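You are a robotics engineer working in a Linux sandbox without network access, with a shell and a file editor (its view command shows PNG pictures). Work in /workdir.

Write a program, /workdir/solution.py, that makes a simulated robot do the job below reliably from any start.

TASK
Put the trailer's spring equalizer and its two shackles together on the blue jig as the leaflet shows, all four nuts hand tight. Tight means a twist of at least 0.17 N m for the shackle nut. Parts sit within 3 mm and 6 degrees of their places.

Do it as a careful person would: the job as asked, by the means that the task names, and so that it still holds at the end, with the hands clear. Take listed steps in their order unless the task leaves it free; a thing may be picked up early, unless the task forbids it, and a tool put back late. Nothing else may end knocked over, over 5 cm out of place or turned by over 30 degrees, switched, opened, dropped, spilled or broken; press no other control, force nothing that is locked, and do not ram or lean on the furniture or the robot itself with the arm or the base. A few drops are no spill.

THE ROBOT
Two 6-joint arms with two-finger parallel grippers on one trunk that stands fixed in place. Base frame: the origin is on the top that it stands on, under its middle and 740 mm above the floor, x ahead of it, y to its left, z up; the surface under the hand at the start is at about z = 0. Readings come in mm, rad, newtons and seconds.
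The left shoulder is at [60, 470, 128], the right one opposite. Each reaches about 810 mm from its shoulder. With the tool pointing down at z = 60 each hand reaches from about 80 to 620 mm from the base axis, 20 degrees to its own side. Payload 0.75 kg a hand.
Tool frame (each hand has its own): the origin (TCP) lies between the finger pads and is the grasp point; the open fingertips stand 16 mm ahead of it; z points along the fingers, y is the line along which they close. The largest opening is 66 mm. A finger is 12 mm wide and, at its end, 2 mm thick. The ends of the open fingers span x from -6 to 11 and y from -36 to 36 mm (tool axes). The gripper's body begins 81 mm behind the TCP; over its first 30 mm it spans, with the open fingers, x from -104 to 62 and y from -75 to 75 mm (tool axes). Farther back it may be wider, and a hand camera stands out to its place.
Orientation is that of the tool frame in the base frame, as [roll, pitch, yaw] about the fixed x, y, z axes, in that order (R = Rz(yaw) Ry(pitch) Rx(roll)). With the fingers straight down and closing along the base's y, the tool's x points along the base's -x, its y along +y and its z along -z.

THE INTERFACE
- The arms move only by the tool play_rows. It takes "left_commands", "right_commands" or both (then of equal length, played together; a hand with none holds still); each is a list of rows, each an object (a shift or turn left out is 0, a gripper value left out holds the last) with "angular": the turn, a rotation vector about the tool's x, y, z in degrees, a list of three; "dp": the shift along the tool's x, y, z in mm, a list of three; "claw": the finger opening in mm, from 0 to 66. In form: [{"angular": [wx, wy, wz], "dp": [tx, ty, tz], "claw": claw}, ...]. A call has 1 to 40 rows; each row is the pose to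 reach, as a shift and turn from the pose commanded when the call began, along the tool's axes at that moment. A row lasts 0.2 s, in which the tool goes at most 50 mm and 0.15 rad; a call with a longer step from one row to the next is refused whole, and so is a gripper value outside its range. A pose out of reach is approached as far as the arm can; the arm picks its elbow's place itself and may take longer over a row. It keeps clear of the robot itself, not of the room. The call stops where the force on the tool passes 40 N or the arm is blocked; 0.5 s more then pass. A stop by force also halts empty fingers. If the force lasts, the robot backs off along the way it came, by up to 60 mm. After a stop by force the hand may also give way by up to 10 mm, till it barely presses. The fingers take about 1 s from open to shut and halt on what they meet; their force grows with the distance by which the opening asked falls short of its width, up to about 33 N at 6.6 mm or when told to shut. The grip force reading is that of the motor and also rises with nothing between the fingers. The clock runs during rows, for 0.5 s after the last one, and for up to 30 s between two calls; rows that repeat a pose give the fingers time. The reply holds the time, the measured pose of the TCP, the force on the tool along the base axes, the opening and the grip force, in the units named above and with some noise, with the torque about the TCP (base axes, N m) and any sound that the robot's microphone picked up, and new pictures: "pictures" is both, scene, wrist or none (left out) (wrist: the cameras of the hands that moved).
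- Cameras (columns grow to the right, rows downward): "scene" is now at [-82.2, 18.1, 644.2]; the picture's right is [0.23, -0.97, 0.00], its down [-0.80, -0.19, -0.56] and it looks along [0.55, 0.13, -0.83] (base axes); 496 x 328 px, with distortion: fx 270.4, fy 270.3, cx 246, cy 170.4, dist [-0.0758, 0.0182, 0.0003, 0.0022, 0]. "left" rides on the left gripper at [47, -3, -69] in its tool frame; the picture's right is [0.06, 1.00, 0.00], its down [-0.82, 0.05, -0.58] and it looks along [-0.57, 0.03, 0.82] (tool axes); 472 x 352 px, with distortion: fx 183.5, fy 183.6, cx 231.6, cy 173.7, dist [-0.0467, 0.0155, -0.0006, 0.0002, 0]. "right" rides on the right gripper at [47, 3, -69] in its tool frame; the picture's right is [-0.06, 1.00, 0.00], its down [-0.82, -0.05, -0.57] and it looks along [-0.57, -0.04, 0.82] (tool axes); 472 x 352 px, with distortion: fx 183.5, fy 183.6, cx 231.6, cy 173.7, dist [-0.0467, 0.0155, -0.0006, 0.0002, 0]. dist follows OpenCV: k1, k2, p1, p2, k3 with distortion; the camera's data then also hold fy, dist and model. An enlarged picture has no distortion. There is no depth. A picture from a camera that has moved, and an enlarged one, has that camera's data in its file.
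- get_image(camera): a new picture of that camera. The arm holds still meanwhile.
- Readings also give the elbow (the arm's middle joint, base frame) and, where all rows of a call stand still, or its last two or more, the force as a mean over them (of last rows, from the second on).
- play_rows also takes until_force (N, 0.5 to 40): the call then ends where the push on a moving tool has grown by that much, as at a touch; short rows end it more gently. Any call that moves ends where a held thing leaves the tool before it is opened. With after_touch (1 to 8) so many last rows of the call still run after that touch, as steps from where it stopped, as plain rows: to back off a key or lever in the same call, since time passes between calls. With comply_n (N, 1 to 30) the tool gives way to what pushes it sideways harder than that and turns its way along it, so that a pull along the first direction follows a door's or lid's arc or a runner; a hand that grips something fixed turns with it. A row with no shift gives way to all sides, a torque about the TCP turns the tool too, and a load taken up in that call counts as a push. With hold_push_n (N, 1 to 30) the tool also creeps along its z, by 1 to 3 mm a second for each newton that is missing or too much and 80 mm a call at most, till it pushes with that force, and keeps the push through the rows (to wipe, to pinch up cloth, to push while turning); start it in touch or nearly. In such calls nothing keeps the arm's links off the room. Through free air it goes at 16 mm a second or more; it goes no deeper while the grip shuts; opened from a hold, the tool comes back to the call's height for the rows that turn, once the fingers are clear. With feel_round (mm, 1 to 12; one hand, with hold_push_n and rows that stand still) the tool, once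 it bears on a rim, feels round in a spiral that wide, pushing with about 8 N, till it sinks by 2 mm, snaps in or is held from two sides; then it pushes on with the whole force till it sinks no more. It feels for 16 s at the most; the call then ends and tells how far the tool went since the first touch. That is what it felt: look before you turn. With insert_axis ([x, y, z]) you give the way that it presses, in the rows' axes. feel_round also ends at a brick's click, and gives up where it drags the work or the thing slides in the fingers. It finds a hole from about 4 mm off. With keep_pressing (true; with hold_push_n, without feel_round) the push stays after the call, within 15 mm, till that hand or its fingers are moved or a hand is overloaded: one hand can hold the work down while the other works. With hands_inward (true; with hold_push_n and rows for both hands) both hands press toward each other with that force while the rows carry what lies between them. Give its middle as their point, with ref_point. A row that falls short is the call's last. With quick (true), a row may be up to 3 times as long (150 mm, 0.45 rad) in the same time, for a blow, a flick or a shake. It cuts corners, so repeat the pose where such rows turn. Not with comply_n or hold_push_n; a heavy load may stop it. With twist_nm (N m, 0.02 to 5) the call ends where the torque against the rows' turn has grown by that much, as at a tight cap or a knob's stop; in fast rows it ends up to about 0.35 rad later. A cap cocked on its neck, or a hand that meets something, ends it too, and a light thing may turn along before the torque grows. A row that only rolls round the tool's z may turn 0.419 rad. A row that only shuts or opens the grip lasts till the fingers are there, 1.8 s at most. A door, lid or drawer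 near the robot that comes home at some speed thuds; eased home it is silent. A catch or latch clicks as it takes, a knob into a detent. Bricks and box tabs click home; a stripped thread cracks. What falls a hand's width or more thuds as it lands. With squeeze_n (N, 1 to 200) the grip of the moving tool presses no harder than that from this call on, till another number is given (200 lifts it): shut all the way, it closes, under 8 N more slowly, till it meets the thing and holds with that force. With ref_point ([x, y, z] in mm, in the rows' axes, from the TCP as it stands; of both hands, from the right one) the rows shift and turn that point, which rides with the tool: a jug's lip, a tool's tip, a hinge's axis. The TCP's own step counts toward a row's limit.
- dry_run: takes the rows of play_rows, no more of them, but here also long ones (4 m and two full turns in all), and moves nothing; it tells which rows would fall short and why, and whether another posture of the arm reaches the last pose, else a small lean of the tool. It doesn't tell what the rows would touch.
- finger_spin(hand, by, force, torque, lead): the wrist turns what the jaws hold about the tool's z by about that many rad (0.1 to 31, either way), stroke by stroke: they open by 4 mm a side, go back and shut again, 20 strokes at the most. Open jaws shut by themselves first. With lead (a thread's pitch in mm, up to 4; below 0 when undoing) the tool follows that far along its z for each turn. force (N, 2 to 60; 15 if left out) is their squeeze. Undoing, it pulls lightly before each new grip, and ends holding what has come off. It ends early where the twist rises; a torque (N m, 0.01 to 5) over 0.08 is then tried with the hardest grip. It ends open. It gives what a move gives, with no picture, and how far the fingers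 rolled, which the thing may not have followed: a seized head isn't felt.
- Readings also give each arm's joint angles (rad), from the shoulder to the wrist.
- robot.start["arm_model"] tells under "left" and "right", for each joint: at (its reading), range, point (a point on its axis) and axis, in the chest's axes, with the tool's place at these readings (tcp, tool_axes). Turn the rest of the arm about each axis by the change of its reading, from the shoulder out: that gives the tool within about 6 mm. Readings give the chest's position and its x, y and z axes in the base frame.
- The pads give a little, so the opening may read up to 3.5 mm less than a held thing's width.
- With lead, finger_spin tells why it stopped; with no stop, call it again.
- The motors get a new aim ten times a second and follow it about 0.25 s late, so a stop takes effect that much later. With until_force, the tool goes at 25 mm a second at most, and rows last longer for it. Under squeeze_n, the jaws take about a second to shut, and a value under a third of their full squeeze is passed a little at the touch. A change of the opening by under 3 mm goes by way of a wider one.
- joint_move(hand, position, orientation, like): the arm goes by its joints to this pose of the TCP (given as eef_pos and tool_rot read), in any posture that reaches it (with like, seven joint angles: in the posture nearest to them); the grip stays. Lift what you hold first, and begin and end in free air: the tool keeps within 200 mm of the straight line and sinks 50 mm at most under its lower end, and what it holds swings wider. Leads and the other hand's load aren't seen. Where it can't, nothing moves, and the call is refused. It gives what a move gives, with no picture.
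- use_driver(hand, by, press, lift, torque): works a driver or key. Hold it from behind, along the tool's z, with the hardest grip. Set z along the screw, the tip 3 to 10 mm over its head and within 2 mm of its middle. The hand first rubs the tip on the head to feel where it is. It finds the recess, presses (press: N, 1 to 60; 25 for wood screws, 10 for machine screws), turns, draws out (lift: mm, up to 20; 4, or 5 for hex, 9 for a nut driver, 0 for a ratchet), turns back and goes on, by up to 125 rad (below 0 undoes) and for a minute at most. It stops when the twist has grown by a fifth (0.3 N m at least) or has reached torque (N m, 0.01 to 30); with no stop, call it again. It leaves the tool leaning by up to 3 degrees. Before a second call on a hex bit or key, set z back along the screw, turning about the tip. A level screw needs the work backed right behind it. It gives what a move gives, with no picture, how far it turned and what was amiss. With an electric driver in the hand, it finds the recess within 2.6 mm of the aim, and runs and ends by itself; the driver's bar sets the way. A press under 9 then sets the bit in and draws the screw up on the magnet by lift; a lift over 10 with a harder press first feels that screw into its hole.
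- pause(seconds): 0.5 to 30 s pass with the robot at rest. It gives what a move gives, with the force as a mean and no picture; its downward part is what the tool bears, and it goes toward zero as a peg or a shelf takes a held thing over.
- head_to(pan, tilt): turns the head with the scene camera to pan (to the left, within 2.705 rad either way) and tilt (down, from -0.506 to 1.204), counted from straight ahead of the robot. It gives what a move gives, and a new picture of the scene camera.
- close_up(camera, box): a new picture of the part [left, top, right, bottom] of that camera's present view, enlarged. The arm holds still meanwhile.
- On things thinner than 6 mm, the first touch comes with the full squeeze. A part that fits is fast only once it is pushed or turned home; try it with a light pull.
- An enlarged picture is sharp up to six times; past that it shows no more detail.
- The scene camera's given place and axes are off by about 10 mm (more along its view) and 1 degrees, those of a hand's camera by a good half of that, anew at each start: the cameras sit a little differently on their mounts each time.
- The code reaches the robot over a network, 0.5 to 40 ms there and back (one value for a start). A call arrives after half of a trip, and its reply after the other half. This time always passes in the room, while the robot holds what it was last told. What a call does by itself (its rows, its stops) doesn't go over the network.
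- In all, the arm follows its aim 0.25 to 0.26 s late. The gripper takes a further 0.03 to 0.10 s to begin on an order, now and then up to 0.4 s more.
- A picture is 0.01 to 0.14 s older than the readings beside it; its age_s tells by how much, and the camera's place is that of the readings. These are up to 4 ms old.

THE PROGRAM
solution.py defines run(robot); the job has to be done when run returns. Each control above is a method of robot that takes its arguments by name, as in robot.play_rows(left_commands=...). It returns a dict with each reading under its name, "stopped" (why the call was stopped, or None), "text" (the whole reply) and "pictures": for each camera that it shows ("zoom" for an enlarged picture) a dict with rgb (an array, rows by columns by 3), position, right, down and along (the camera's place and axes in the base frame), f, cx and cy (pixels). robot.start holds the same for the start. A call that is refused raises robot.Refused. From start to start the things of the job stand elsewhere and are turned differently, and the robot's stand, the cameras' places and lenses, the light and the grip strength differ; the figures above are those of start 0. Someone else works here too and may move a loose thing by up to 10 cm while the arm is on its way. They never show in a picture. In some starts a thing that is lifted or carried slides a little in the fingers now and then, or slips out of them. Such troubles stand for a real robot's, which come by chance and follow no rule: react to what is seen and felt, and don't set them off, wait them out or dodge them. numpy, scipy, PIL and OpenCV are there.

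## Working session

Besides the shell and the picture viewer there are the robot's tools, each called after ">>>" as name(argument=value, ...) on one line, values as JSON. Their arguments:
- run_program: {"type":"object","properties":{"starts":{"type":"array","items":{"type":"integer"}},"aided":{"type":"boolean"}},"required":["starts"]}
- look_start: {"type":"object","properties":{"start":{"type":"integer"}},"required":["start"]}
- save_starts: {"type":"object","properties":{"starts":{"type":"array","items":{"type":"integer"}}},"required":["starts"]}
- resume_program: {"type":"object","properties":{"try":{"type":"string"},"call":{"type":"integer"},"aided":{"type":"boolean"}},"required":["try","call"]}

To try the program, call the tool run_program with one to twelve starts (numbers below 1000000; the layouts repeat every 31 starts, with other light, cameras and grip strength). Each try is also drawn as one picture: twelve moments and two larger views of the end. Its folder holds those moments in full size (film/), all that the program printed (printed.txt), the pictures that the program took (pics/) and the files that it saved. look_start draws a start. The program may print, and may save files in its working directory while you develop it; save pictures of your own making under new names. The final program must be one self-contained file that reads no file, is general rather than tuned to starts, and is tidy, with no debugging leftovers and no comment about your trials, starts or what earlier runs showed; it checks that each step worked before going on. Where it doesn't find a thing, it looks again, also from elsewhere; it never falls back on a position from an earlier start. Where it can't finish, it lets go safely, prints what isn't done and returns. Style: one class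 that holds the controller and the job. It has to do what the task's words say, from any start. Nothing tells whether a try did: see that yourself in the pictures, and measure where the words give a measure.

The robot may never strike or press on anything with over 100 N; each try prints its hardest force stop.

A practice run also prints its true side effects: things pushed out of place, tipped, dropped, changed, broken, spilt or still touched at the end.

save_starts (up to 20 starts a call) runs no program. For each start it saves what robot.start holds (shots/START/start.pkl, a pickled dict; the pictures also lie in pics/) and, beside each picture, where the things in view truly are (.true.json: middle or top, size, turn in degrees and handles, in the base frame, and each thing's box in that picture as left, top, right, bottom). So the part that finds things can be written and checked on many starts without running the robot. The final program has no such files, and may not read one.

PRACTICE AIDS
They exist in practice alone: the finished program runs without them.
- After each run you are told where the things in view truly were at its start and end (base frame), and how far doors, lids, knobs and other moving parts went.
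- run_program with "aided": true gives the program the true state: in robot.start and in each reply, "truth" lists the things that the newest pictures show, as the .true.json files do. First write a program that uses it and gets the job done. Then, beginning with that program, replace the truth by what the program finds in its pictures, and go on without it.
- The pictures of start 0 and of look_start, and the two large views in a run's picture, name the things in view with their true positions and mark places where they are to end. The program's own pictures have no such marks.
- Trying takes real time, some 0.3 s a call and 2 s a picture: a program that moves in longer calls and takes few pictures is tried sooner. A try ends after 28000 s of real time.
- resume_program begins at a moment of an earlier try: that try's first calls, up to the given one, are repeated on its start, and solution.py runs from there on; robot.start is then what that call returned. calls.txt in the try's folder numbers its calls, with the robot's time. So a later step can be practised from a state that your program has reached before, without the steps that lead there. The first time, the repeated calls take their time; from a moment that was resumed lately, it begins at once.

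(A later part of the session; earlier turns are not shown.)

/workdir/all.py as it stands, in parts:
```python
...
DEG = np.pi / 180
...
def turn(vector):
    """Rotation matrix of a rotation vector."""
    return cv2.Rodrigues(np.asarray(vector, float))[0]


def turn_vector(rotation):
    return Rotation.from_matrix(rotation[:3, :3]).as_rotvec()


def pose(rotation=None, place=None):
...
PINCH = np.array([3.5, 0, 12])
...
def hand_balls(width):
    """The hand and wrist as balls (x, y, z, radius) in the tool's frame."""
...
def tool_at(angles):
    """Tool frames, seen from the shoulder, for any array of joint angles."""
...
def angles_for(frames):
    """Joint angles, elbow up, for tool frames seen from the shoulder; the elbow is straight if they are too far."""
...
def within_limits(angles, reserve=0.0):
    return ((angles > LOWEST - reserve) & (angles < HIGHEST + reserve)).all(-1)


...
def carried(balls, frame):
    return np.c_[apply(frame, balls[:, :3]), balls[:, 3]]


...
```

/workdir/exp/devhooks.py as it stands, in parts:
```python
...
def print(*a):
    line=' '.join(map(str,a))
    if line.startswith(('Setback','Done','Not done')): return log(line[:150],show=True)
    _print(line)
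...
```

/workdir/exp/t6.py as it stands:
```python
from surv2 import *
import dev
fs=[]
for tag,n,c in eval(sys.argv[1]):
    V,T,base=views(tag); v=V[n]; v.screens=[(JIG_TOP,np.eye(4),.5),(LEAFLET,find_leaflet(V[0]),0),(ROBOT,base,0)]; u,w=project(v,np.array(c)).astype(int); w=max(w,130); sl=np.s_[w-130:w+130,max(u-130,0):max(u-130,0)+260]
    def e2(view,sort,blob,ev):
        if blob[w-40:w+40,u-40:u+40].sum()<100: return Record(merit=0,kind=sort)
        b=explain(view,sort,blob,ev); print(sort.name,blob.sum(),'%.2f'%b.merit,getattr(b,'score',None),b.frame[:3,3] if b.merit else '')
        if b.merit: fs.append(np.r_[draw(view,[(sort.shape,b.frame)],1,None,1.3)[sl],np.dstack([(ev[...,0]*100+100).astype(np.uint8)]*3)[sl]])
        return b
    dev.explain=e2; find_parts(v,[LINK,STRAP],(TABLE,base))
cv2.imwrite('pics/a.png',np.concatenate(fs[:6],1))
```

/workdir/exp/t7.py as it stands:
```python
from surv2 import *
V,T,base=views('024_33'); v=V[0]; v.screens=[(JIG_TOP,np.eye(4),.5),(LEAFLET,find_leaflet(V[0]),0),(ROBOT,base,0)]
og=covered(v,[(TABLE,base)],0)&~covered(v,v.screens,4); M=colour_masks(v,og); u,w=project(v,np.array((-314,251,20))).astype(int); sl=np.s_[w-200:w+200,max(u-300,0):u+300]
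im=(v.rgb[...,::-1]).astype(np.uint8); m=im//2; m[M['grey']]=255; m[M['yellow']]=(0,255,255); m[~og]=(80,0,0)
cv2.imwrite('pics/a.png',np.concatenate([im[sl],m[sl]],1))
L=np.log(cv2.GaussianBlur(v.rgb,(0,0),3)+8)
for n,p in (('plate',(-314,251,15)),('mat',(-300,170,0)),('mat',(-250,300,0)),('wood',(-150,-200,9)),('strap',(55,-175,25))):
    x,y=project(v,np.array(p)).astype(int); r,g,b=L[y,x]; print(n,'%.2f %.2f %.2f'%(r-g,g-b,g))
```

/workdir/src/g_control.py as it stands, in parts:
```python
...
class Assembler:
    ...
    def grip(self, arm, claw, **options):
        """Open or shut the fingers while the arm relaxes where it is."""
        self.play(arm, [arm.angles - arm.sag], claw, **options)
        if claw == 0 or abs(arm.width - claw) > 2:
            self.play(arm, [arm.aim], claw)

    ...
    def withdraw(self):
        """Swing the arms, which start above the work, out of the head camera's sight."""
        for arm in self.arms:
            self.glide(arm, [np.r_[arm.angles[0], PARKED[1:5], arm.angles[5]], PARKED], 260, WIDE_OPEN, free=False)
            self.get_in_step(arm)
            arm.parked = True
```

>>> run_program(starts=[65,67,77,66], aided=true)

```text
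start 65: the program ran to its end; ended at 1302 s after 825 calls; force stops 0; side effects: none; picture: runs/031_start65/film.png
truly, at the start (base frame, mm): black equalizer middle [435.0, 170.0, 31.0], turned -90.0 degrees; two bolt shackle link middle [201.0, -24.0, 51.0], turned 54.0 degrees; shackle strap middle [410.0, -260.0, 22.0], turned -90.0 degrees; two bolt shackle link middle [319.0, 124.0, 51.0], turned 76.0 degrees; shackle strap middle [410.0, -325.0, 22.0], turned -90.0 degrees; bronze bushing middle [425.0, 53.0, 31.0], turned 84.0 degrees; bronze bushing middle [202.0, 62.0, 31.0], turned 22.0 degrees; bronze bushing middle [100.0, 5.0, 22.0], turned 19.0 degrees; bronze bushing middle [502.0, 230.0, 22.0], turned 151.0 degrees; bronze bushing middle [407.0, 291.0, 31.0], turned -109.0 degrees; shackle washer middle [300.0, -250.0, 19.0], turned -90.0 degrees; shackle washer middle [300.0, -305.0, 19.0], turned -90.0 degrees; shackle washer middle [300.0, -360.0, 19.0], turned -90.0 degrees; shackle washer middle [300.0, -415.0, 19.0], turned -90.0 degrees; shackle nut middle [188.0, -310.0, 15.0], turned 57.0 degrees; shackle nut middle [178.0, -476.0, 15.0], turned 142.0 degrees
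truly, at the end (base frame, mm): black equalizer middle [384.0, -86.0, 56.0], turned -90.0 degrees; two bolt shackle link middle [331.0, -158.0, 61.0], turned 88.0 degrees; shackle strap middle [332.0, -158.0, 81.0], turned -91.0 degrees; two bolt shackle link middle [331.0, -12.0, 61.0], turned 88.0 degrees; shackle strap middle [332.0, -12.0, 81.0], turned -92.0 degrees; bronze bushing middle [298.0, -10.0, 56.0], turned 38.0 degrees; bronze bushing middle [298.0, -158.0, 56.0], turned -11.0 degrees; bronze bushing middle [405.0, -85.0, 56.0], turned 151.0 degrees; bronze bushing middle [365.0, -13.0, 56.0], turned -92.0 degrees; shackle washer middle [364.0, -159.0, 86.0], turned -53.0 degrees; shackle washer middle [299.0, -157.0, 85.0], turned -121.0 degrees; shackle nut middle [365.0, -13.0, 93.0], turned 161.0 degrees; shackle nut middle [178.0, -476.0, 15.0], turned 142.0 degrees; shackle nut middle [299.0, -11.0, 93.0], turned 150.0 degrees; shackle nut middle [298.0, -157.0, 93.0], turned 92.0 degrees
 197  345.6 Setback: the left arm did not get there (stopped in row 8 (left hand): the held thing left the tool; the commanded pose is now the measured one).
 429  691.9 SEAT washer True False [-0.3 -0.4  4.2] [ 0.4  2.7  0.8] true [ 10 -73  86] -51.0 0
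 656 1047.1 Setback: no nut can be gripped.
 674 1071.6 Setback: no nut can be gripped.
 689 1085.0 Setback: no nut can be gripped.
 704 1105.6 Setback: no nut can be gripped.
 719 1127.3 Setback: no nut can be gripped.
 734 1151.5 Setback: no nut can be gripped.
 749 1175.0 Setback: no nut can be gripped.
 764 1197.4 Setback: no nut can be gripped.
 779 1219.9 Setback: no nut can be gripped.
 794 1242.3 Setback: no nut can be gripped.
 809 1260.9 Setback: no nut can be gripped.
 824 1283.4 Setback: no nut can be gripped.
 825 1302.4 Not done: still to be put on are nut.

start 67: the program ran to its end; ended at 948 s after 475 calls; force stops 0; side effects: none; picture: runs/031_start67/film.png
truly, at the start (base frame, mm): black equalizer middle [483.0, 282.0, 31.0], turned 37.0 degrees; two bolt shackle link middle [78.0, 314.0, 12.0], turned 162.0 degrees; shackle strap middle [410.0, -210.0, 22.0], turned -90.0 degrees; two bolt shackle link middle [86.0, 93.0, 12.0], turned 178.0 degrees; shackle strap middle [410.0, -275.0, 22.0], turned -90.0 degrees; bronze bushing middle [276.0, 238.0, 31.0], turned 143.0 degrees; bronze bushing middle [173.0, 403.0, 11.0], turned 179.0 degrees; bronze bushing middle [334.0, 334.0, 31.0], turned -4.0 degrees; bronze bushing middle [319.0, 189.0, 31.0], turned 172.0 degrees; bronze bushing middle [228.0, 331.0, 31.0], turned -126.0 degrees; shackle washer middle [300.0, -200.0, 19.0], turned -90.0 degrees; shackle washer middle [300.0, -255.0, 19.0], turned -90.0 degrees; shackle washer middle [300.0, -310.0, 19.0], turned -90.0 degrees; shackle washer middle [300.0, -365.0, 19.0], turned -90.0 degrees; shackle nut middle [500.0, -312.0, 11.0], turned 157.0 degrees; shackle nut middle [150.0, -80.0, 11.0],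 turned 80.0 degrees
truly, at the end (base frame, mm): black equalizer middle [483.0, 282.0, 31.0], turned 37.0 degrees; two bolt shackle link middle [333.0, 37.0, 61.0], turned -90.0 degrees; shackle strap middle [410.0, -210.0, 22.0], turned -90.0 degrees; two bolt shackle link middle [332.0, -107.0, 61.0], turned -90.0 degrees; shackle strap middle [410.0, -275.0, 22.0], turned -90.0 degrees; bronze bushing middle [405.0, -35.0, 56.0], turned -168.0 degrees; bronze bushing middle [173.0, 403.0, 11.0], turned 179.0 degrees; bronze bushing middle [365.0, -107.0, 56.0], turned 2.0 degrees; bronze bushing middle [365.0, 37.0, 56.0], turned 162.0 degrees; bronze bushing middle [298.0, -107.0, 56.0], turned -127.0 degrees; shackle washer middle [300.0, -200.0, 19.0], turned -90.0 degrees; shackle washer middle [300.0, -255.0, 19.0], turned -90.0 degrees; shackle washer middle [300.0, -310.0, 19.0], turned -90.0 degrees; shackle washer middle [300.0, -365.0, 19.0], turned -90.0 degrees; shackle nut middle [500.0, -312.0, 11.0], turned 157.0 degrees; shackle nut middle [150.0, -80.0, 11.0], turned 80.0 degrees
 250  485.6 Setback: the left arm did not get there (out of reach).
 271  529.4 Setback: the left arm did not get there (out of reach).
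 290  571.7 Setback: the left arm did not get there (stopped in row 18 (left hand): the arm was blocked (arm near the robot's body); the commanded pose is now the
 311  615.4 Setback: the left arm did not get there (out of reach).
 330  656.6 Setback: the left arm did not get there (stopped in row 17 (left hand): the arm was blocked (arm near the robot's body); the commanded pose is now the
 351  701.5 Setback: the left arm did not get there (out of reach).
 370  739.1 Setback: the left arm did not get there (stopped in row 17 (left hand): the arm was blocked (arm near the robot's body); the commanded pose is now the
 391  774.5 Setback: the left arm did not get there (out of reach).
 410  817.2 Setback: the left arm did not get there (stopped in row 17 (left hand): the arm was blocked (arm near the robot's body); the commanded pose is now the
 431  861.8 Setback: the left arm did not get there (out of reach).
 450  900.7 Setback: the left arm did not get there (stopped in row 17 (left hand): the arm was blocked (arm near the robot's body); the commanded pose is now the
 471  940.4 Setback: the left arm did not get there (out of reach).
 475  948.1 Not done: still to be put on are bushing, equalizer, strap, strap, washer, washer, washer, washer, nut, nut, nut, nut.

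start 77: the program ran to its end; ended at 1396 s after 838 calls; force stops 2, the hardest at 40 N; side effects: none; picture: runs/031_start77/film.png
truly, at the start (base frame, mm): black equalizer middle [494.0, 142.0, 31.0], turned 94.0 degrees; two bolt shackle link middle [383.0, 84.0, 51.0], turned 171.0 degrees; shackle strap middle [460.0, -260.0, 22.0], turned -90.0 degrees; two bolt shackle link middle [384.0, 397.0, 12.0], turned -79.0 degrees; shackle strap middle [460.0, -325.0, 22.0], turned -90.0 degrees; bronze bushing middle [399.0, 175.0, 31.0], turned 26.0 degrees; bronze bushing middle [342.0, 162.0, 31.0], turned -8.0 degrees; bronze bushing middle [226.0, -31.0, 31.0], turned -24.0 degrees; bronze bushing middle [350.0, 216.0, 31.0], turned 97.0 degrees; bronze bushing middle [276.0, -150.0, 31.0], turned -176.0 degrees; shackle washer middle [350.0, -250.0, 19.0], turned -90.0 degrees; shackle washer middle [350.0, -305.0, 19.0], turned -90.0 degrees; shackle washer middle [350.0, -360.0, 19.0], turned -90.0 degrees; shackle washer middle [350.0, -415.0, 19.0], turned -90.0 degrees; shackle nut middle [282.0, -6.0, 15.0], turned 143.0 degrees; shackle nut middle [231.0, -361.0, 15.0], turned 149.0 degrees
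truly, at the end (base frame, mm): black equalizer middle [434.0, -85.0, 56.0], turned -90.0 degrees; two bolt shackle link middle [381.0, -12.0, 61.0], turned 89.0 degrees; shackle strap middle [383.0, -157.0, 81.0], turned -91.0 degrees; two bolt shackle link middle [382.0, -157.0, 61.0], turned 90.0 degrees; shackle strap middle [382.0, -12.0, 81.0], turned -91.0 degrees; bronze bushing middle [455.0, -85.0, 56.0], turned -110.0 degrees; bronze bushing middle [415.0, -158.0, 56.0], turned 8.0 degrees; bronze bushing middle [414.0, -13.0, 56.0], turned -40.0 degrees; bronze bushing middle [349.0, -157.0, 56.0], turned 127.0 degrees; bronze bushing middle [348.0, -11.0, 56.0], turned -160.0 degrees; shackle washer middle [415.0, -158.0, 85.0], turned -92.0 degrees; shackle washer middle [414.0, -13.0, 85.0], turned -121.0 degrees; shackle washer middle [350.0, -156.0, 85.0], turned -92.0 degrees; shackle washer middle [349.0, -11.0, 85.0], turned -90.0 degrees; shackle nut middle [349.0, -157.0, 93.0], turned -93.0 degrees; shackle nut middle [348.0, -11.0, 93.0], turned -88.0 degrees
  60  112.2 Setback: the link has shifted in the fingers.
 799 1339.8 Setback: the right arm did not get there (stopped in row 1 (right hand): the force on the tool passed its limit at 40 N (the readings are from after t
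 806 1348.8 SEAT nut True False [-0.6 -0.7  1.5] [ 1.4 -0.5  0.7] true [-57  74  93] -87.0 0
 815 1361.0 Setback: the right arm did not get there (stopped in row 1 (right hand): the force on the tool passed its limit at 40 N (the readings are from after t
 822 1371.2 SEAT nut True False [-0.4 -1.2  1.6] [ 1.3 -0.3  0.2] true [-57  74  93] -87.0 0
 838 1396.2 Done: the equalizer and both shackles are together, and all four nuts are tight.

start 66: the program ran to its end; ended at 1110 s after 704 calls; force stops 0; side effects: none; picture: runs/031_start66/film.png
truly, at the start (base frame, mm): black equalizer middle [385.0, 220.0, 31.0], turned -90.0 degrees; two bolt shackle link middle [158.0, 79.0, 51.0], turned 101.0 degrees; shackle strap middle [360.0, -210.0, 22.0], turned -90.0 degrees; two bolt shackle link middle [193.0, 164.0, 51.0], turned -118.0 degrees; shackle strap middle [360.0, -275.0, 22.0], turned -90.0 degrees; bronze bushing middle [362.0, 103.0, 31.0], turned -145.0 degrees; bronze bushing middle [-6.0, 73.0, 22.0], turned -93.0 degrees; bronze bushing middle [111.0, 300.0, 31.0], turned -122.0 degrees; bronze bushing middle [68.0, 231.0, 22.0], turned -143.0 degrees; bronze bushing middle [198.0, 318.0, 31.0], turned -54.0 degrees; shackle washer middle [250.0, -200.0, 19.0], turned -90.0 degrees; shackle washer middle [250.0, -255.0, 19.0], turned -90.0 degrees; shackle washer middle [250.0, -310.0, 19.0], turned -90.0 degrees; shackle washer middle [250.0, -365.0, 19.0], turned -90.0 degrees; shackle nut middle [111.0, -109.0, 15.0], turned 130.0 degrees; shackle nut middle [172.0, -373.0, 15.0], turned 108.0 degrees
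truly, at the end (base frame, mm): black equalizer middle [334.0, -36.0, 56.0], turned -89.0 degrees; two bolt shackle link middle [282.0, -109.0, 61.0], turned 90.0 degrees; shackle strap middle [283.0, -109.0, 81.0], turned -90.0 degrees; two bolt shackle link middle [281.0, 38.0, 61.0], turned -90.0 degrees; shackle strap middle [281.0, 37.0, 81.0], turned -91.0 degrees; bronze bushing middle [314.0, 37.0, 56.0], turned -112.0 degrees; bronze bushing middle [248.0, 37.0, 56.0], turned 28.0 degrees; bronze bushing middle [249.0, -109.0, 56.0], turned 132.0 degrees; shackle washer middle [314.0, 37.0, 86.0], turned -61.0 degrees; shackle washer middle [248.0, 38.0, 86.0], turned -45.0 degrees; shackle washer middle [315.0, -109.0, 85.0], turned -121.0 degrees; shackle washer middle [250.0, -108.0, 85.0], turned -122.0 degrees; shackle nut middle [249.0, -109.0, 93.0], turned -144.0 degrees; shackle nut middle [172.0, -373.0, 15.0], turned 108.0 degrees; shackle nut middle [315.0, -109.0, 93.0], turned 106.0 degrees; shackle nut middle [326.0, -346.0, 15.0], turned -78.0 degrees
 370  580.4 SEAT washer True False [-0.7  0.3  4.9] [ 0.9  3.8  0.4] true [  9 -72  86] -120.0 0
 589  935.1 Setback: the fingers did not get the flats of a nut.
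 595  943.5 SEAT nut True False [-0.7 -0.2  2.9] [ 2.3  1.6  0.8] true [-56 -72  93] -145.0 0
 600  951.0 Setback: the fingers did not get the flats of a nut.
 605  958.3 SEAT nut True False [-0.2 -1.9  3.7] [ 3.8  2.3  1.1] true [-56 -74  93] -145.0 0
 610  966.0 Setback: the fingers did not get the flats of a nut.
 615  973.2 SEAT nut True False [-0.2 -2.0  3.6] [ 3.9  2.2  1.3] true [-56 -74  93] -145.0 0
 620  981.0 Setback: the fingers did not get the flats of a nut.
 625  988.6 SEAT nut True False [-0.1 -1.6  2.8] [ 3.4  1.5  1.0] true [-56 -74  93] -144.0 0
 630  995.9 Setback: the fingers did not get the flats of a nut.
 635 1003.2 SEAT nut True False [ 0.2 -1.4  2.2] [ 3.2  0.9  1.4] true [-56 -74  93] -144.0 0
 640 1010.6 Setback: the fingers did not get the flats of a nut.
 645 1017.6 SEAT nut True False [ 0.2 -1.2  1.8] [ 3.0  0.5  2.0] true [-56 -74  93] -144.0 0
 650 1025.3 Setback: the fingers did not get the flats of a nut.
 655 1032.6 SEAT nut True False [ 0.1 -1.7  3.0] [ 3.6  1.7  1.8] true [-56 -74  93] -144.0 0
 660 1040.3 Setback: the fingers did not get the flats of a nut.
 665 1047.6 SEAT nut True False [ 0.0 -1.3  1.9] [ 3.2  0.6  2.4] true [-56 -74  93] -144.0 0
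 670 1055.4 Setback: the fingers did not get the flats of a nut.
 675 1062.8 SEAT nut True False [-0.1 -1.3  1.8] [ 3.2  0.5  2.7] true [-56 -74  93] -144.0 0
 680 1069.9 Setback: the fingers did not get the flats of a nut.
 685 1078.2 SEAT nut True False [ 0.1 -1.2  1.7] [ 3.1  0.4  2.6] true [-56 -74  93] -144.0 0
 690 1086.0 Setback: the fingers did not get the flats of a nut.
 695 1093.2 SEAT nut True False [ 0.1 -1.1  1.6] [ 3.0  0.3  2.6] true [-56 -74  93] -144.0 0
 700 1101.0 Setback: the fingers did not get the flats of a nut.
 704 1110.1 Not done: still to be put on are nut, nut, nut.
```

```bash
cd /workdir; W=170 ./lg 031_start66 505 612 "PLAN|Setback|HELD|SEAT|regrip|  grip|roll" | tail -52; W=230 ./lg 031_start67 240 312 "PLAN|LOCATED|  ! "
```

```text
 515 825.8 HELD [-80.3 -74.5 133.3] tilt 0.46 in [-0.2 -0.3 11.9] w 21.30 true [-80 -75 133] -121.0 1
 521 830.8 HELD [-56.0 -71.2 102.1] tilt 0.50 in [-0.2 -0.4 12.2] w 21.30 true [-56 -72 101] -121.0 0
 525 836.2 roll 4.85 False q6 2.83 M 0.08 w 21.30
 526 836.2 HELD [-56.2 -71.6 100.8] tilt 0.44 in [-0.1 -0.3 11.5] w 21.30 true [-56 -72 100] -38.0 0
 530 843.7 grip calls 2 -> r [-54.3 -70.6 104.0] w 21.30 F [0.0 2.7 0.4] sag [0 21 6 -1 0 0]
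 530 843.7 regrip calls 3 -> r [-54.3 -70.6 104.0] w 21.30 F [0.0 2.7 0.4] sag [0 21 6 -1 0 0]
 531 847.4 roll 5.26 False q6 2.84 M 0.05 w 21.30
 532 847.4 HELD [-57.3 -71.6 99.9] tilt 0.54 in [2.3 -0.3 15.3] w 21.30 true [-57 -72 99] 21.0 0
 536 854.9 grip calls 2 -> r [-53.1 -69.8 101.5] w 21.30 F [-2.9 -6.5 -2.1] sag [0 26 5 -1 1 0]
 536 854.9 regrip calls 3 -> r [-53.1 -69.8 101.5] w 21.30 F [-2.9 -6.5 -2.1] sag [0 26 5 -1 1 0]
 537 858.2 roll 5.25 False q6 2.84 M 0.02 w 21.30
 538 858.2 HELD [-57.0 -71.7 98.8] tilt 0.51 in [-0.1 -0.3 14.3] w 21.30 true [-57 -72 98] 82.0 0
 543 867.0 grip calls 2 -> r [-54.6 -71.3 102.4] w 21.30 F [-0.7 2.7 0.2] sag [0 20 7 -1 0 1]
 543 867.0 regrip calls 4 -> r [-54.6 -71.3 102.4] w 21.30 F [-0.7 2.7 0.2] sag [0 20 7 -1 0 1]
 544 871.1 roll 5.25 False q6 2.83 M 0.08 w 21.30
 545 871.1 HELD [-57.3 -71.8 97.8] tilt 0.84 in [2.0 -0.3 16.2] w 21.30 true [-57 -72 97] 141.0 0
 549 879.1 grip calls 2 -> r [-53.9 -70.2 98.8] w 21.30 F [-1.0 -0.2 0.8] sag [0 23 7 -1 0 0]
 549 879.1 regrip calls 3 -> r [-53.9 -70.2 98.8] w 21.30 F [-1.0 -0.2 0.8] sag [0 23 7 -1 0 0]
 550 882.5 roll 5.25 False q6 2.83 M 0.07 w 21.30
 551 882.5 HELD [-57.3 -71.6 96.8] tilt 0.81 in [0.8 -0.3 13.8] w 21.30 true [-57 -72 96] -158.0 0
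 556 891.3 grip calls 2 -> r [-54.6 -70.9 99.5] w 21.30 F [-0.8 -2.4 0.8] sag [0 20 7 -1 0 0]
 556 891.3 regrip calls 4 -> r [-54.6 -70.9 99.5] w 21.30 F [-0.8 -2.4 0.8] sag [0 20 7 -1 0 0]
 557 895.0 roll 5.25 False q6 2.83 M 0.06 w 21.30
 558 895.0 HELD [-57.5 -71.6 95.6] tilt 0.92 in [1.5 -0.3 15.5] w 21.30 true [-57 -72 95] -99.0 0
 562 903.0 grip calls 2 -> r [-53.7 -70.5 98.0] w 21.30 F [-0.2 0.3 0.5] sag [0 20 8 -1 -1 1]
 562 903.0 regrip calls 3 -> r [-53.7 -70.5 98.0] w 21.30 F [-0.2 0.3 0.5] sag [0 20 8 -1 -1 1]
 563 906.3 roll 5.25 False q6 2.83 M 0.07 w 21.30
 564 906.3 HELD [-56.9 -72.6 94.4] tilt 1.34 in [0.7 -0.3 15.4] w 21.30 true [-57 -73 93] -38.0 0
 568 914.3 grip calls 2 -> r [-53.5 -70.4 98.2] w 21.30 F [0.8 2.2 2.1] sag [0 20 8 0 -1 1]
 568 914.3 regrip calls 3 -> r [-53.5 -70.4 98.2] w 21.30 F [0.8 2.2 2.1] sag [0 20 8 0 -1 1]
 569 916.2 roll 5.26 True q6 -0.48 M -0.00 w 21.60
 571 917.8 roll 0.05 False q6 -0.48 M 0.29 w 21.30
 572 918.5 roll 0.05 False q6 -0.42 M 0.32 w 21.60
 573 919.2 roll 0.05 False q6 -0.38 M 0.30 w 21.90
 574 919.9 roll 0.05 False q6 -0.33 M 0.33 w 22.40
 575 920.7 roll 0.05 False q6 -0.28 M 0.32 w 22.70
 576 921.4 roll 0.05 False q6 -0.23 M 0.28 w 22.70
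 577 922.1 roll 0.05 False q6 -0.18 M 0.32 w 23.00
 578 922.8 roll 0.05 False q6 -0.12 M 0.35 w 23.20
 579 923.5 roll 0.05 False q6 -0.06 M 0.04 w 22.10
 580 924.3 roll 0.05 False q6 -0.01 M 0.09 w 21.30
 581 925.0 roll 0.05 False q6 0.05 M 0.07 w 20.80
 582 925.7 roll 0.05 False q6 0.08 M 0.18 w 20.20
 583 925.7 HELD [-61.0 -77.4 95.3] tilt 1.47 in [2.3 -0.1 16.1] w 20.20 true [-56 -71 93] -146.0 0
 589 935.1 grip calls 2 -> r [-55.6 -71.8 99.5] w 24.00 F [-3.9 -7.4 -2.5] sag [1 5 7 3 -8 -15]
 589 935.1 Setback: the fingers did not get the flats of a nut.
 595 943.5 SEAT nut True False [-0.7 -0.2 2.9] [2.3 1.6 0.8] true [-56 -72 93] -145.0 0
 600 951.0 grip calls 2 -> r [-54.6 -73.3 99.1] w 24.30 F [1.0 2.2 0.4] sag [0 19 6 1 0 0]
 600 951.0 Setback: the fingers did not get the flats of a nut.
 605 958.3 SEAT nut True False [-0.2 -1.9 3.7] [3.8 2.3 1.1] true [-56 -74 93] -145.0 0
 610 966.0 grip calls 2 -> r [-52.6 -73.4 98.6] w 24.30 F [1.3 3.8 0.0] sag [0 23 6 0 0 -1]
 610 966.0 Setback: the fingers did not get the flats of a nut.
 249 463.1 PLAN bushing left [-181.9 439.1 11.0] -> [-56.0 73.0 56.0] tilt 53.00 cost 13.07
 250 485.6 ! play_rows None ["left hand out of reach, approached as far as the arm can: row 20 (row 20: the arm would meet the robot's body; short by 12.0 mm and 0.0 rad)"]
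 268 494.6 PLAN bushing left [-181.8 439.2 11.0] -> [-56.0 73.0 56.0] tilt 53.00 cost 13.35
 270 527.9 LOCATED [-182.7 439.1 7.8] tilt 88.97 true [-182 438 11] 179.0 90
 271 529.4 ! play_rows None ["left hand out of reach, approached as far as the arm can: row 5 (row 5: the arm would meet the robot's body; short by 7.0 mm and 0.0 rad)"]
 289 538.2 PLAN bushing left [-181.8 439.2 11.0] -> [-56.0 73.0 56.0] tilt 53.00 cost 15.57
 290 571.7 ! play_rows stopped in row 18 (left hand): the arm was blocked (arm near the robot's body); the commanded pose is now the measured one ['stops so far: 1', "stopped in row 18 (left hand): the arm was blocked (arm near th
 291 573.2 ! pause None ['stops so far: 1']
 292 574.5 ! play_rows None ['stops so far: 1']
 293 575.3 ! joint_move None ['stops so far: 1']
 294 579.6 ! play_rows None ['stops so far: 1']
 295 580.6 ! head_to None ['stops so far: 1']
 308 580.6 PLAN bushing left [-181.8 439.2 11.0] -> [-56.0 73.0 56.0] tilt 53.00 cost 15.85
 309 613.8 ! play_rows None ['stops so far: 1']
 310 613.8 LOCATED [-182.7 439.4 7.6] tilt 88.98 true [-182 438 11] 179.0 90
 311 615.4 ! play_rows None ["left hand out of reach, approached as far as the arm can: row 5 (row 5: the arm would meet the robot's body; short by 8.0 mm and 0.0 rad)", 'stops so far: 1']
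 312 617.0 ! pause None ['stops so far: 1']
```

View /workdir/runs/031_start65/film.png

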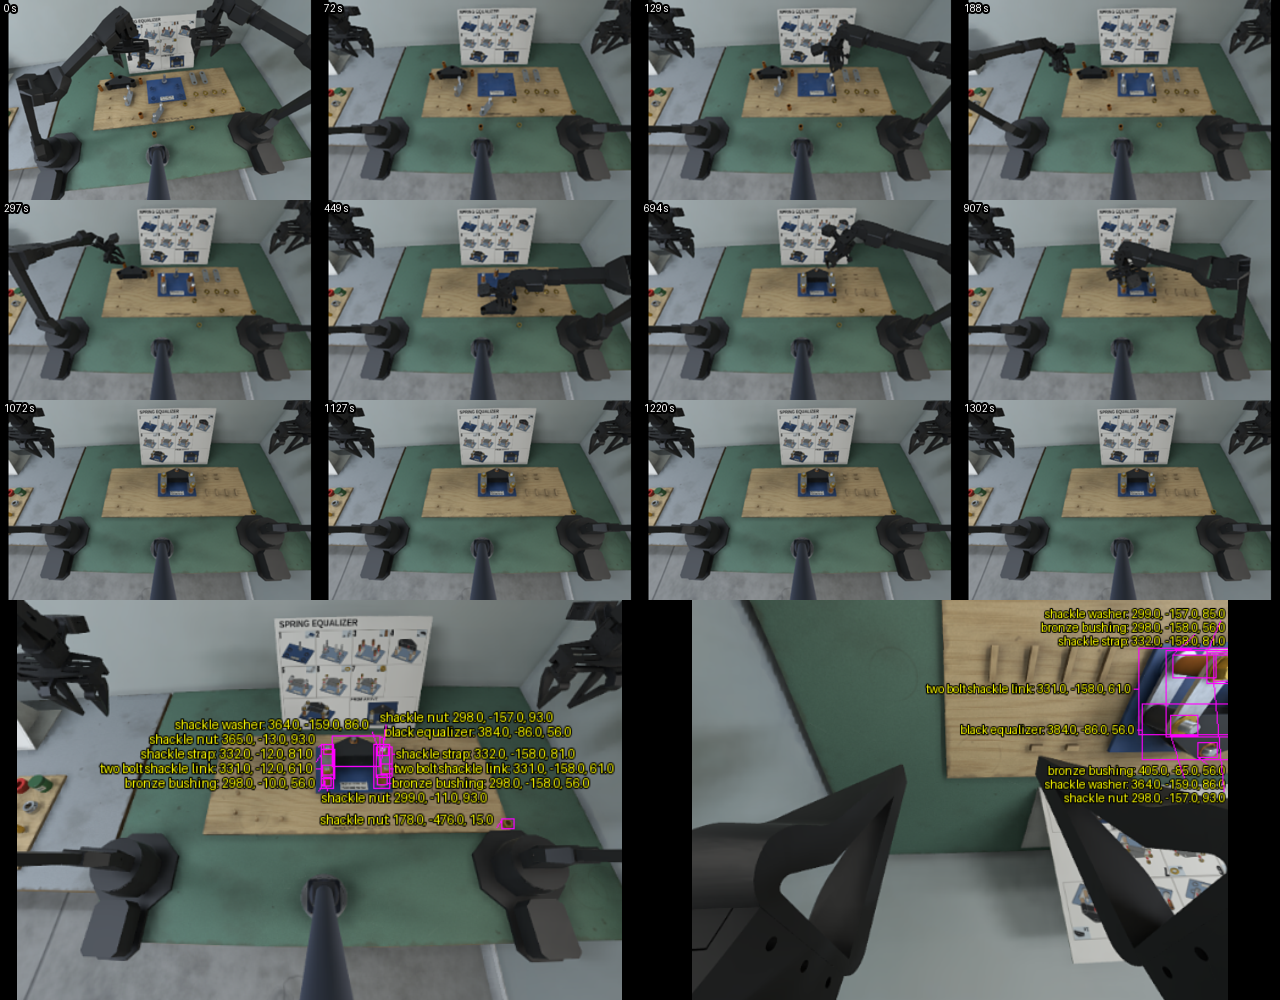

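```bash
cd /workdir; cat exp/dry.py; grep -n "dry" exp/t7.py exp/t6.py | head; sed -n '/def dry/,/pickle.dump/p' exp/t7.py; ./py exp/dry.py 2>&1 | head -40;  W=150 ./lg 031_start77 790 838 "PLAN|Setback|HELD|SEAT|  grip|roll|twist|lower" | cut -c1-110
```

```text
from dev import *
import re
res=pickle.load(open('runs/024_start34/dry.pkl','rb'))
last=None
for c,hd,z,sl,yaw,F,t in res:
    m=re.search(r"row (\d+): the arm would meet the robot's body",t); room=clearance([(ROBOT,np.eye(4))],F,hand_balls(44)); ok=within_limits(angles_for(inv(pose(None,SHOULDERS['right']))@F))
    rr=norm(F[:,:2,3]-c,axis=1); mine=rr[np.argmax((room<=2)|~ok)] if ((room<=2)|~ok).any() else 0
    if last!=(c,hd,z,sl): print('\n',c,hd,z,sl,end=': '); last=(c,hd,z,sl)
    print('%3s/%3d'%('%d'%round(rr[int(m.group(1))-1]) if m else ('?' if 'short' in t else '-'),round(mine)),end='  ')

 (60, -470) 60 18 0: 130/130  150/130  170/140    ?/140    ?/250  150/140  170/140  170/130  
 (60, -470) 60 18 30: 110/110  130/130  160/140    ?/180  250/250  190/180  180/140  140/130  
 (60, -470) 60 70 0: 120/130  140/130  150/140    ?/130    ?/250  130/130  150/140  150/130  
 (60, -470) 60 70 30: 120/  0  130/  0  150/140    ?/170    ?/250  150/170  160/140  140/  0  
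 (60, -470) 10 18 0: 130/130  170/130  170/140  160/140    ?/250  170/140  170/140  160/130  
 (60, -470) 10 18 30: 110/110  140/130  180/140  190/180  250/250  200/180  170/140  140/130  
 (60, -470) 10 70 0: 120/130  150/130  150/140  140/130    ?/250  150/130  150/140  140/130  
 (60, -470) 10 70 30: 120/  0  140/  0  160/140  160/170    ?/250  160/170  150/140  140/  0  
 (0, 0) -80 18 0:  80/190   90/ 80  100/100   90/100  120/120   90/110    ?/100    ?/100  
 (0, 0) -80 18 30:   -/190   80/ 80  100/ 80  130/120  180/180  130/130    ?/100    ?/ 80  
 (0, 0) -80 70 0:  60/190   60/ 70   80/ 90   70/ 90  120/120   80/110    ?/ 90    ?/ 90  
 (0, 0) -80 70 30:   -/110   60/  0   70/ 60  110/110  170/170  100/130    ?/100    ?/ 50  
 (0, 0) 0 18 0:  80/ 70   90/ 80  100/ 80   90/ 70  110/100    ?/ 70  100/150   90/ 80  
 (0, 0) 0 18 30:   -/ 60   80/ 80  100/ 80  120/110  180/160    ?/110  100/ 80   80/ 80  
 (0, 0) 0 70 0:  60/ 60   60/ 50   80/ 60   60/ 50  100/ 90    ?/ 50    ?/150   60/ 50  
 (0, 0) 0 70 30:   -/  0   60/  0   80/ 60  100/100  160/150    ?/100   80/ 90   60/  0  
 (0, 0) 50 18 0:   ?/240    ?/240    ?/240    ?/240    ?/240    ?/240    ?/240    ?/240  
 (0, 0) 50 18 30:   ?/240    ?/240    ?/240    ?/240    ?/170  130/110    ?/240    ?/240  
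 (0, 0) 50 70 0:   ?/240    ?/240    ?/240    ?/240    ?/240    ?/240    ?/240    ?/240  
 (0, 0) 50 70 30:   ?/240    ?/240    ?/240    ?/240    ?/160  100/100    ?/240    ?/240   790 1323.9 grip calls 2 -> r [13.3 73.3 102.0] w 21.00 F [-16.9 -21.0 -4.6] sag [0 24 13 -2 -3 1]
 791 1327.4 roll 5.25 False q6 2.84 M 0.06 w 21.00
 792 1327.4 HELD [10.6 73.1 94.7] tilt 0.23 in [0.3 -0.1 18.1] w 21.00 true [-57 74 93] -88.0 0
 797 1337.0 grip calls 2 -> r [12.7 73.0 101.3] w 21.00 F [-18.1 -22.8 -2.9] sag [0 24 18 -2 -10 2]
 798 1338.7 roll 5.25 True q6 -0.84 M -0.34 w 21.10
 799 1339.8 Setback: the right arm did not get there (stopped in row 1 (right hand): the force on the tool pas
 801 1342.7 grip calls 1 -> r [9.2 67.4 107.2] w 33.00 F [-5.2 -5.2 -7.5] sag [0 24 18 -2 -10 2]
 806 1348.8 SEAT nut True False [-0.6 -0.7 1.5] [1.4 -0.5 0.7] true [-57 74 93] -87.0 0
 812 1358.2 grip calls 2 -> r [11.9 74.9 93.4] w 21.00 F [19.7 25.3 5.7] sag [0 32 6 1 2 -1]
 813 1359.1 roll 5.76 True q6 -2.86 M -0.30 w 21.10
 815 1361.0 Setback: the right arm did not get there (stopped in row 1 (right hand): the force on the tool pas
 817 1363.8 grip calls 1 -> r [12.3 74.1 107.8] w 33.00 F [-7.2 -9.5 -7.0] sag [0 32 6 1 2 -1]
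 822 1371.2 SEAT nut True False [-0.4 -1.2 1.6] [1.3 -0.3 0.2] true [-57 74 93] -87.0 0
 827 1379.2 grip calls 2 -> r [11.7 73.9 94.6] w 21.00 F [-18.7 -22.2 -9.9] sag [0 24 3 0 5 0]
 828 1380.1 roll 5.72 True q6 -2.83 M -0.13 w 21.40
 830 1381.6 roll 0.05 False q6 -2.83 M 0.45 w 21.10
 831 1382.4 roll 0.05 False q6 -2.79 M 0.57 w 21.40
 831 1382.4 twist calls 3 -> True r [13.3 74.9 94.8] w 21.40 F [11.1 11.3 -2.6] sag [0 24 3 0 5 0]
 832 1382.4 HELD [10.1 72.5 93.6] tilt 2.67 in [-0.9 0.1 12.7] w 21.40 true [-57 74 93] -87.0 0
 833 1383.8 grip calls 1 -> r [12.9 75.0 94.2] w 33.40 F [19.8 24.5 4.0] sag [0 24 3 0 5 0]
 836 1389.9 SEAT nut True True [-0.1 -0.9 1.5] [0.9 -0.5 3.2] true [-57 74 93] -88.0 0
```

```bash
cd /workdir; cat > exp/t9.py <<'E'
def run(robot):
    import re
    a=Assembler(robot); a.withdraw(); rng=np.random.default_rng(int(abs(robot.start['left_eef_pos'][1]*1000+robot.start['right_eef_pos'][0]*77))); t0=time.time(); res=[]
    while time.time()-t0<330:
        arm=a.arms[int(rng.random()<.7)]; s=1 if arm.name=='right' else -1; mast=rng.random()<.2
        c=np.array((0,0,0) if mast else (60,-470*s,0)); hd=s*(rng.uniform(-110,30) if mast else rng.uniform(-25,125))*DEG
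        z=rng.choice([7,11,16,16,25,35,50,70,95]); claw=int(rng.choice([14,30,44,44,66])); yaw=np.clip(rng.normal(0,60),-160,160)*DEG
        R=turn(Z*hd)@turn(np.array([rng.uniform(-25,25),rng.uniform(-5,55),0])*DEG)@turn(Z*yaw)@turn(Y*np.pi)
        rr=np.arange(260,30,-15); F=np.array([pose(R,c+[r*np.cos(hd),r*np.sin(hd),z])@pose(None,-PINCH) for r in rr])
        q=angles_for(inv(arm.shoulder)@F)
        if not within_limits(q[:6]).all() or carried(hand_balls(claw),F[0])[:,2].min()<-8: continue
        frames=np.r_[tool_at(np.linspace(arm.aim,q[0],4)[1:]),inv(arm.shoulder)@F[1:]]
        rows=[{'dp':st[:3,3].tolist(),'angular':(turn_vector(st)/DEG).tolist(),'claw':claw} for st in inv(tool_at(arm.aim))@frames]
        try: t=robot.dry_run(**{arm.name+'_commands':rows})['text']
        except robot.Refused as e: t='refused '+str(e)
        res.append((arm.name,mast,claw,arm.width,F,t))
        if len(res)%60==0:
            for x in a.arms: a.grip(x,int(rng.choice([14,44,66])))
    pickle.dump(res,open('dry.pkl','wb')); print(len(res))
E
python3 build.py exp/t9.py
```

```text
(no output)
```

>>> run_program(starts=[65,67,77,66], aided=true)

```text
start 65: the program ran to its end; ended at 51 s after 630 calls; force stops 0; side effects: none; picture: runs/032_start65/film.png
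truly, at the start (base frame, mm): black equalizer middle [435.0, 170.0, 31.0], turned -90.0 degrees; two bolt shackle link middle [201.0, -24.0, 51.0], turned 54.0 degrees; shackle strap middle [410.0, -260.0, 22.0], turned -90.0 degrees; two bolt shackle link middle [319.0, 124.0, 51.0], turned 76.0 degrees; shackle strap middle [410.0, -325.0, 22.0], turned -90.0 degrees; bronze bushing middle [425.0, 53.0, 31.0], turned 84.0 degrees; bronze bushing middle [202.0, 62.0, 31.0], turned 22.0 degrees; bronze bushing middle [100.0, 5.0, 22.0], turned 19.0 degrees; bronze bushing middle [502.0, 230.0, 22.0], turned 151.0 degrees; bronze bushing middle [407.0, 291.0, 31.0], turned -109.0 degrees; shackle washer middle [300.0, -250.0, 19.0], turned -90.0 degrees; shackle washer middle [300.0, -305.0, 19.0], turned -90.0 degrees; shackle washer middle [300.0, -360.0, 19.0], turned -90.0 degrees; shackle washer middle [300.0, -415.0, 19.0], turned -90.0 degrees; shackle nut middle [188.0, -310.0, 15.0], turned 57.0 degrees; shackle nut middle [178.0, -476.0, 15.0], turned 142.0 degrees
truly, at the end (base frame, mm): black equalizer middle [435.0, 170.0, 31.0], turned -90.0 degrees; two bolt shackle link middle [201.0, -24.0, 51.0], turned 54.0 degrees; shackle strap middle [410.0, -260.0, 22.0], turned -90.0 degrees; two bolt shackle link middle [319.0, 124.0, 51.0], turned 76.0 degrees; shackle strap middle [410.0, -325.0, 22.0], turned -90.0 degrees; bronze bushing middle [425.0, 53.0, 31.0], turned 84.0 degrees; bronze bushing middle [202.0, 62.0, 31.0], turned 22.0 degrees; bronze bushing middle [100.0, 5.0, 22.0], turned 19.0 degrees; bronze bushing middle [502.0, 230.0, 22.0], turned 151.0 degrees; bronze bushing middle [407.0, 291.0, 31.0], turned -109.0 degrees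; shackle washer middle [300.0, -250.0, 19.0], turned -90.0 degrees; shackle washer middle [300.0, -305.0, 19.0], turned -90.0 degrees; shackle washer middle [300.0, -360.0, 19.0], turned -90.0 degrees; shackle washer middle [300.0, -415.0, 19.0], turned -90.0 degrees; shackle nut middle [188.0, -310.0, 15.0], turned 57.0 degrees; shackle nut middle [178.0, -476.0, 15.0], turned 142.0 degrees
606

start 67: the program ran to its end; ended at 43 s after 662 calls; force stops 0; side effects: none; picture: runs/032_start67/film.png
truly, at the start (base frame, mm): black equalizer middle [483.0, 282.0, 31.0], turned 37.0 degrees; two bolt shackle link middle [78.0, 314.0, 12.0], turned 162.0 degrees; shackle strap middle [410.0, -210.0, 22.0], turned -90.0 degrees; two bolt shackle link middle [86.0, 93.0, 12.0], turned 178.0 degrees; shackle strap middle [410.0, -275.0, 22.0], turned -90.0 degrees; bronze bushing middle [276.0, 238.0, 31.0], turned 143.0 degrees; bronze bushing middle [173.0, 403.0, 11.0], turned 179.0 degrees; bronze bushing middle [334.0, 334.0, 31.0], turned -4.0 degrees; bronze bushing middle [319.0, 189.0, 31.0], turned 172.0 degrees; bronze bushing middle [228.0, 331.0, 31.0], turned -126.0 degrees; shackle washer middle [300.0, -200.0, 19.0], turned -90.0 degrees; shackle washer middle [300.0, -255.0, 19.0], turned -90.0 degrees; shackle washer middle [300.0, -310.0, 19.0], turned -90.0 degrees; shackle washer middle [300.0, -365.0, 19.0], turned -90.0 degrees; shackle nut middle [500.0, -312.0, 11.0], turned 157.0 degrees; shackle nut middle [150.0, -80.0, 11.0], turned 80.0 degrees
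truly, at the end (base frame, mm): black equalizer middle [483.0, 282.0, 31.0], turned 37.0 degrees; two bolt shackle link middle [78.0, 314.0, 12.0], turned 162.0 degrees; shackle strap middle [410.0, -210.0, 22.0], turned -90.0 degrees; two bolt shackle link middle [86.0, 93.0, 12.0], turned 178.0 degrees; shackle strap middle [410.0, -275.0, 22.0], turned -90.0 degrees; bronze bushing middle [276.0, 238.0, 31.0], turned 143.0 degrees; bronze bushing middle [173.0, 403.0, 11.0], turned 179.0 degrees; bronze bushing middle [334.0, 334.0, 31.0], turned -4.0 degrees; bronze bushing middle [319.0, 189.0, 31.0], turned 172.0 degrees; bronze bushing middle [228.0, 331.0, 31.0], turned -126.0 degrees; shackle washer middle [300.0, -200.0, 19.0], turned -90.0 degrees; shackle washer middle [300.0, -255.0, 19.0], turned -90.0 degrees; shackle washer middle [300.0, -310.0, 19.0], turned -90.0 degrees; shackle washer middle [300.0, -365.0, 19.0], turned -90.0 degrees; shackle nut middle [500.0, -312.0, 11.0], turned 157.0 degrees; shackle nut middle [150.0, -80.0, 11.0], turned 80.0 degrees
637

start 77: the program ran to its end; ended at 57 s after 599 calls; force stops 0; side effects: none; picture: runs/032_start77/film.png
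truly, at the start (base frame, mm): black equalizer middle [494.0, 142.0, 31.0], turned 94.0 degrees; two bolt shackle link middle [383.0, 84.0, 51.0], turned 171.0 degrees; shackle strap middle [460.0, -260.0, 22.0], turned -90.0 degrees; two bolt shackle link middle [384.0, 397.0, 12.0], turned -79.0 degrees; shackle strap middle [460.0, -325.0, 22.0], turned -90.0 degrees; bronze bushing middle [399.0, 175.0, 31.0], turned 26.0 degrees; bronze bushing middle [342.0, 162.0, 31.0], turned -8.0 degrees; bronze bushing middle [226.0, -31.0, 31.0], turned -24.0 degrees; bronze bushing middle [350.0, 216.0, 31.0], turned 97.0 degrees; bronze bushing middle [276.0, -150.0, 31.0], turned -176.0 degrees; shackle washer middle [350.0, -250.0, 19.0], turned -90.0 degrees; shackle washer middle [350.0, -305.0, 19.0], turned -90.0 degrees; shackle washer middle [350.0, -360.0, 19.0], turned -90.0 degrees; shackle washer middle [350.0, -415.0, 19.0], turned -90.0 degrees; shackle nut middle [282.0, -6.0, 15.0], turned 143.0 degrees; shackle nut middle [231.0, -361.0, 15.0], turned 149.0 degrees
truly, at the end (base frame, mm): black equalizer middle [494.0, 142.0, 31.0], turned 94.0 degrees; two bolt shackle link middle [383.0, 84.0, 51.0], turned 171.0 degrees; shackle strap middle [460.0, -260.0, 22.0], turned -90.0 degrees; two bolt shackle link middle [384.0, 397.0, 12.0], turned -79.0 degrees; shackle strap middle [460.0, -325.0, 22.0], turned -90.0 degrees; bronze bushing middle [399.0, 175.0, 31.0], turned 26.0 degrees; bronze bushing middle [342.0, 162.0, 31.0], turned -8.0 degrees; bronze bushing middle [226.0, -31.0, 31.0], turned -24.0 degrees; bronze bushing middle [350.0, 216.0, 31.0], turned 97.0 degrees; bronze bushing middle [276.0, -150.0, 31.0], turned -176.0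 degrees; shackle washer middle [350.0, -250.0, 19.0], turned -90.0 degrees; shackle washer middle [350.0, -305.0, 19.0], turned -90.0 degrees; shackle washer middle [350.0, -360.0, 19.0], turned -90.0 degrees; shackle washer middle [350.0, -415.0, 19.0], turned -90.0 degrees; shackle nut middle [282.0, -6.0, 15.0], turned 143.0 degrees; shackle nut middle [231.0, -361.0, 15.0], turned 149.0 degrees
576

start 66: the program ran to its end; ended at 48 s after 625 calls; force stops 0; side effects: none; picture: runs/032_start66/film.png
truly, at the start (base frame, mm): black equalizer middle [385.0, 220.0, 31.0], turned -90.0 degrees; two bolt shackle link middle [158.0, 79.0, 51.0], turned 101.0 degrees; shackle strap middle [360.0, -210.0, 22.0], turned -90.0 degrees; two bolt shackle link middle [193.0, 164.0, 51.0], turned -118.0 degrees; shackle strap middle [360.0, -275.0, 22.0], turned -90.0 degrees; bronze bushing middle [362.0, 103.0, 31.0], turned -145.0 degrees; bronze bushing middle [-6.0, 73.0, 22.0], turned -93.0 degrees; bronze bushing middle [111.0, 300.0, 31.0], turned -122.0 degrees; bronze bushing middle [68.0, 231.0, 22.0], turned -143.0 degrees; bronze bushing middle [198.0, 318.0, 31.0], turned -54.0 degrees; shackle washer middle [250.0, -200.0, 19.0], turned -90.0 degrees; shackle washer middle [250.0, -255.0, 19.0], turned -90.0 degrees; shackle washer middle [250.0, -310.0, 19.0], turned -90.0 degrees; shackle washer middle [250.0, -365.0, 19.0], turned -90.0 degrees; shackle nut middle [111.0, -109.0, 15.0], turned 130.0 degrees; shackle nut middle [172.0, -373.0, 15.0], turned 108.0 degrees
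truly, at the end (base frame, mm): black equalizer middle [385.0, 220.0, 31.0], turned -90.0 degrees; two bolt shackle link middle [158.0, 79.0, 51.0], turned 101.0 degrees; shackle strap middle [360.0, -210.0, 22.0], turned -90.0 degrees; two bolt shackle link middle [193.0, 164.0, 51.0], turned -118.0 degrees; shackle strap middle [360.0, -275.0, 22.0], turned -90.0 degrees; bronze bushing middle [362.0, 103.0, 31.0], turned -145.0 degrees; bronze bushing middle [-6.0, 73.0, 22.0], turned -93.0 degrees; bronze bushing middle [111.0, 300.0, 31.0], turned -122.0 degrees; bronze bushing middle [68.0, 231.0, 22.0], turned -143.0 degrees; bronze bushing middle [198.0, 318.0, 31.0], turned -54.0 degrees; shackle washer middle [250.0, -200.0, 19.0], turned -90.0 degrees; shackle washer middle [250.0, -255.0, 19.0], turned -90.0 degrees; shackle washer middle [250.0, -310.0, 19.0], turned -90.0 degrees; shackle washer middle [250.0, -365.0, 19.0], turned -90.0 degrees; shackle nut middle [111.0, -109.0, 15.0], turned 130.0 degrees; shackle nut middle [172.0, -373.0, 15.0], turned 108.0 degrees
600
```

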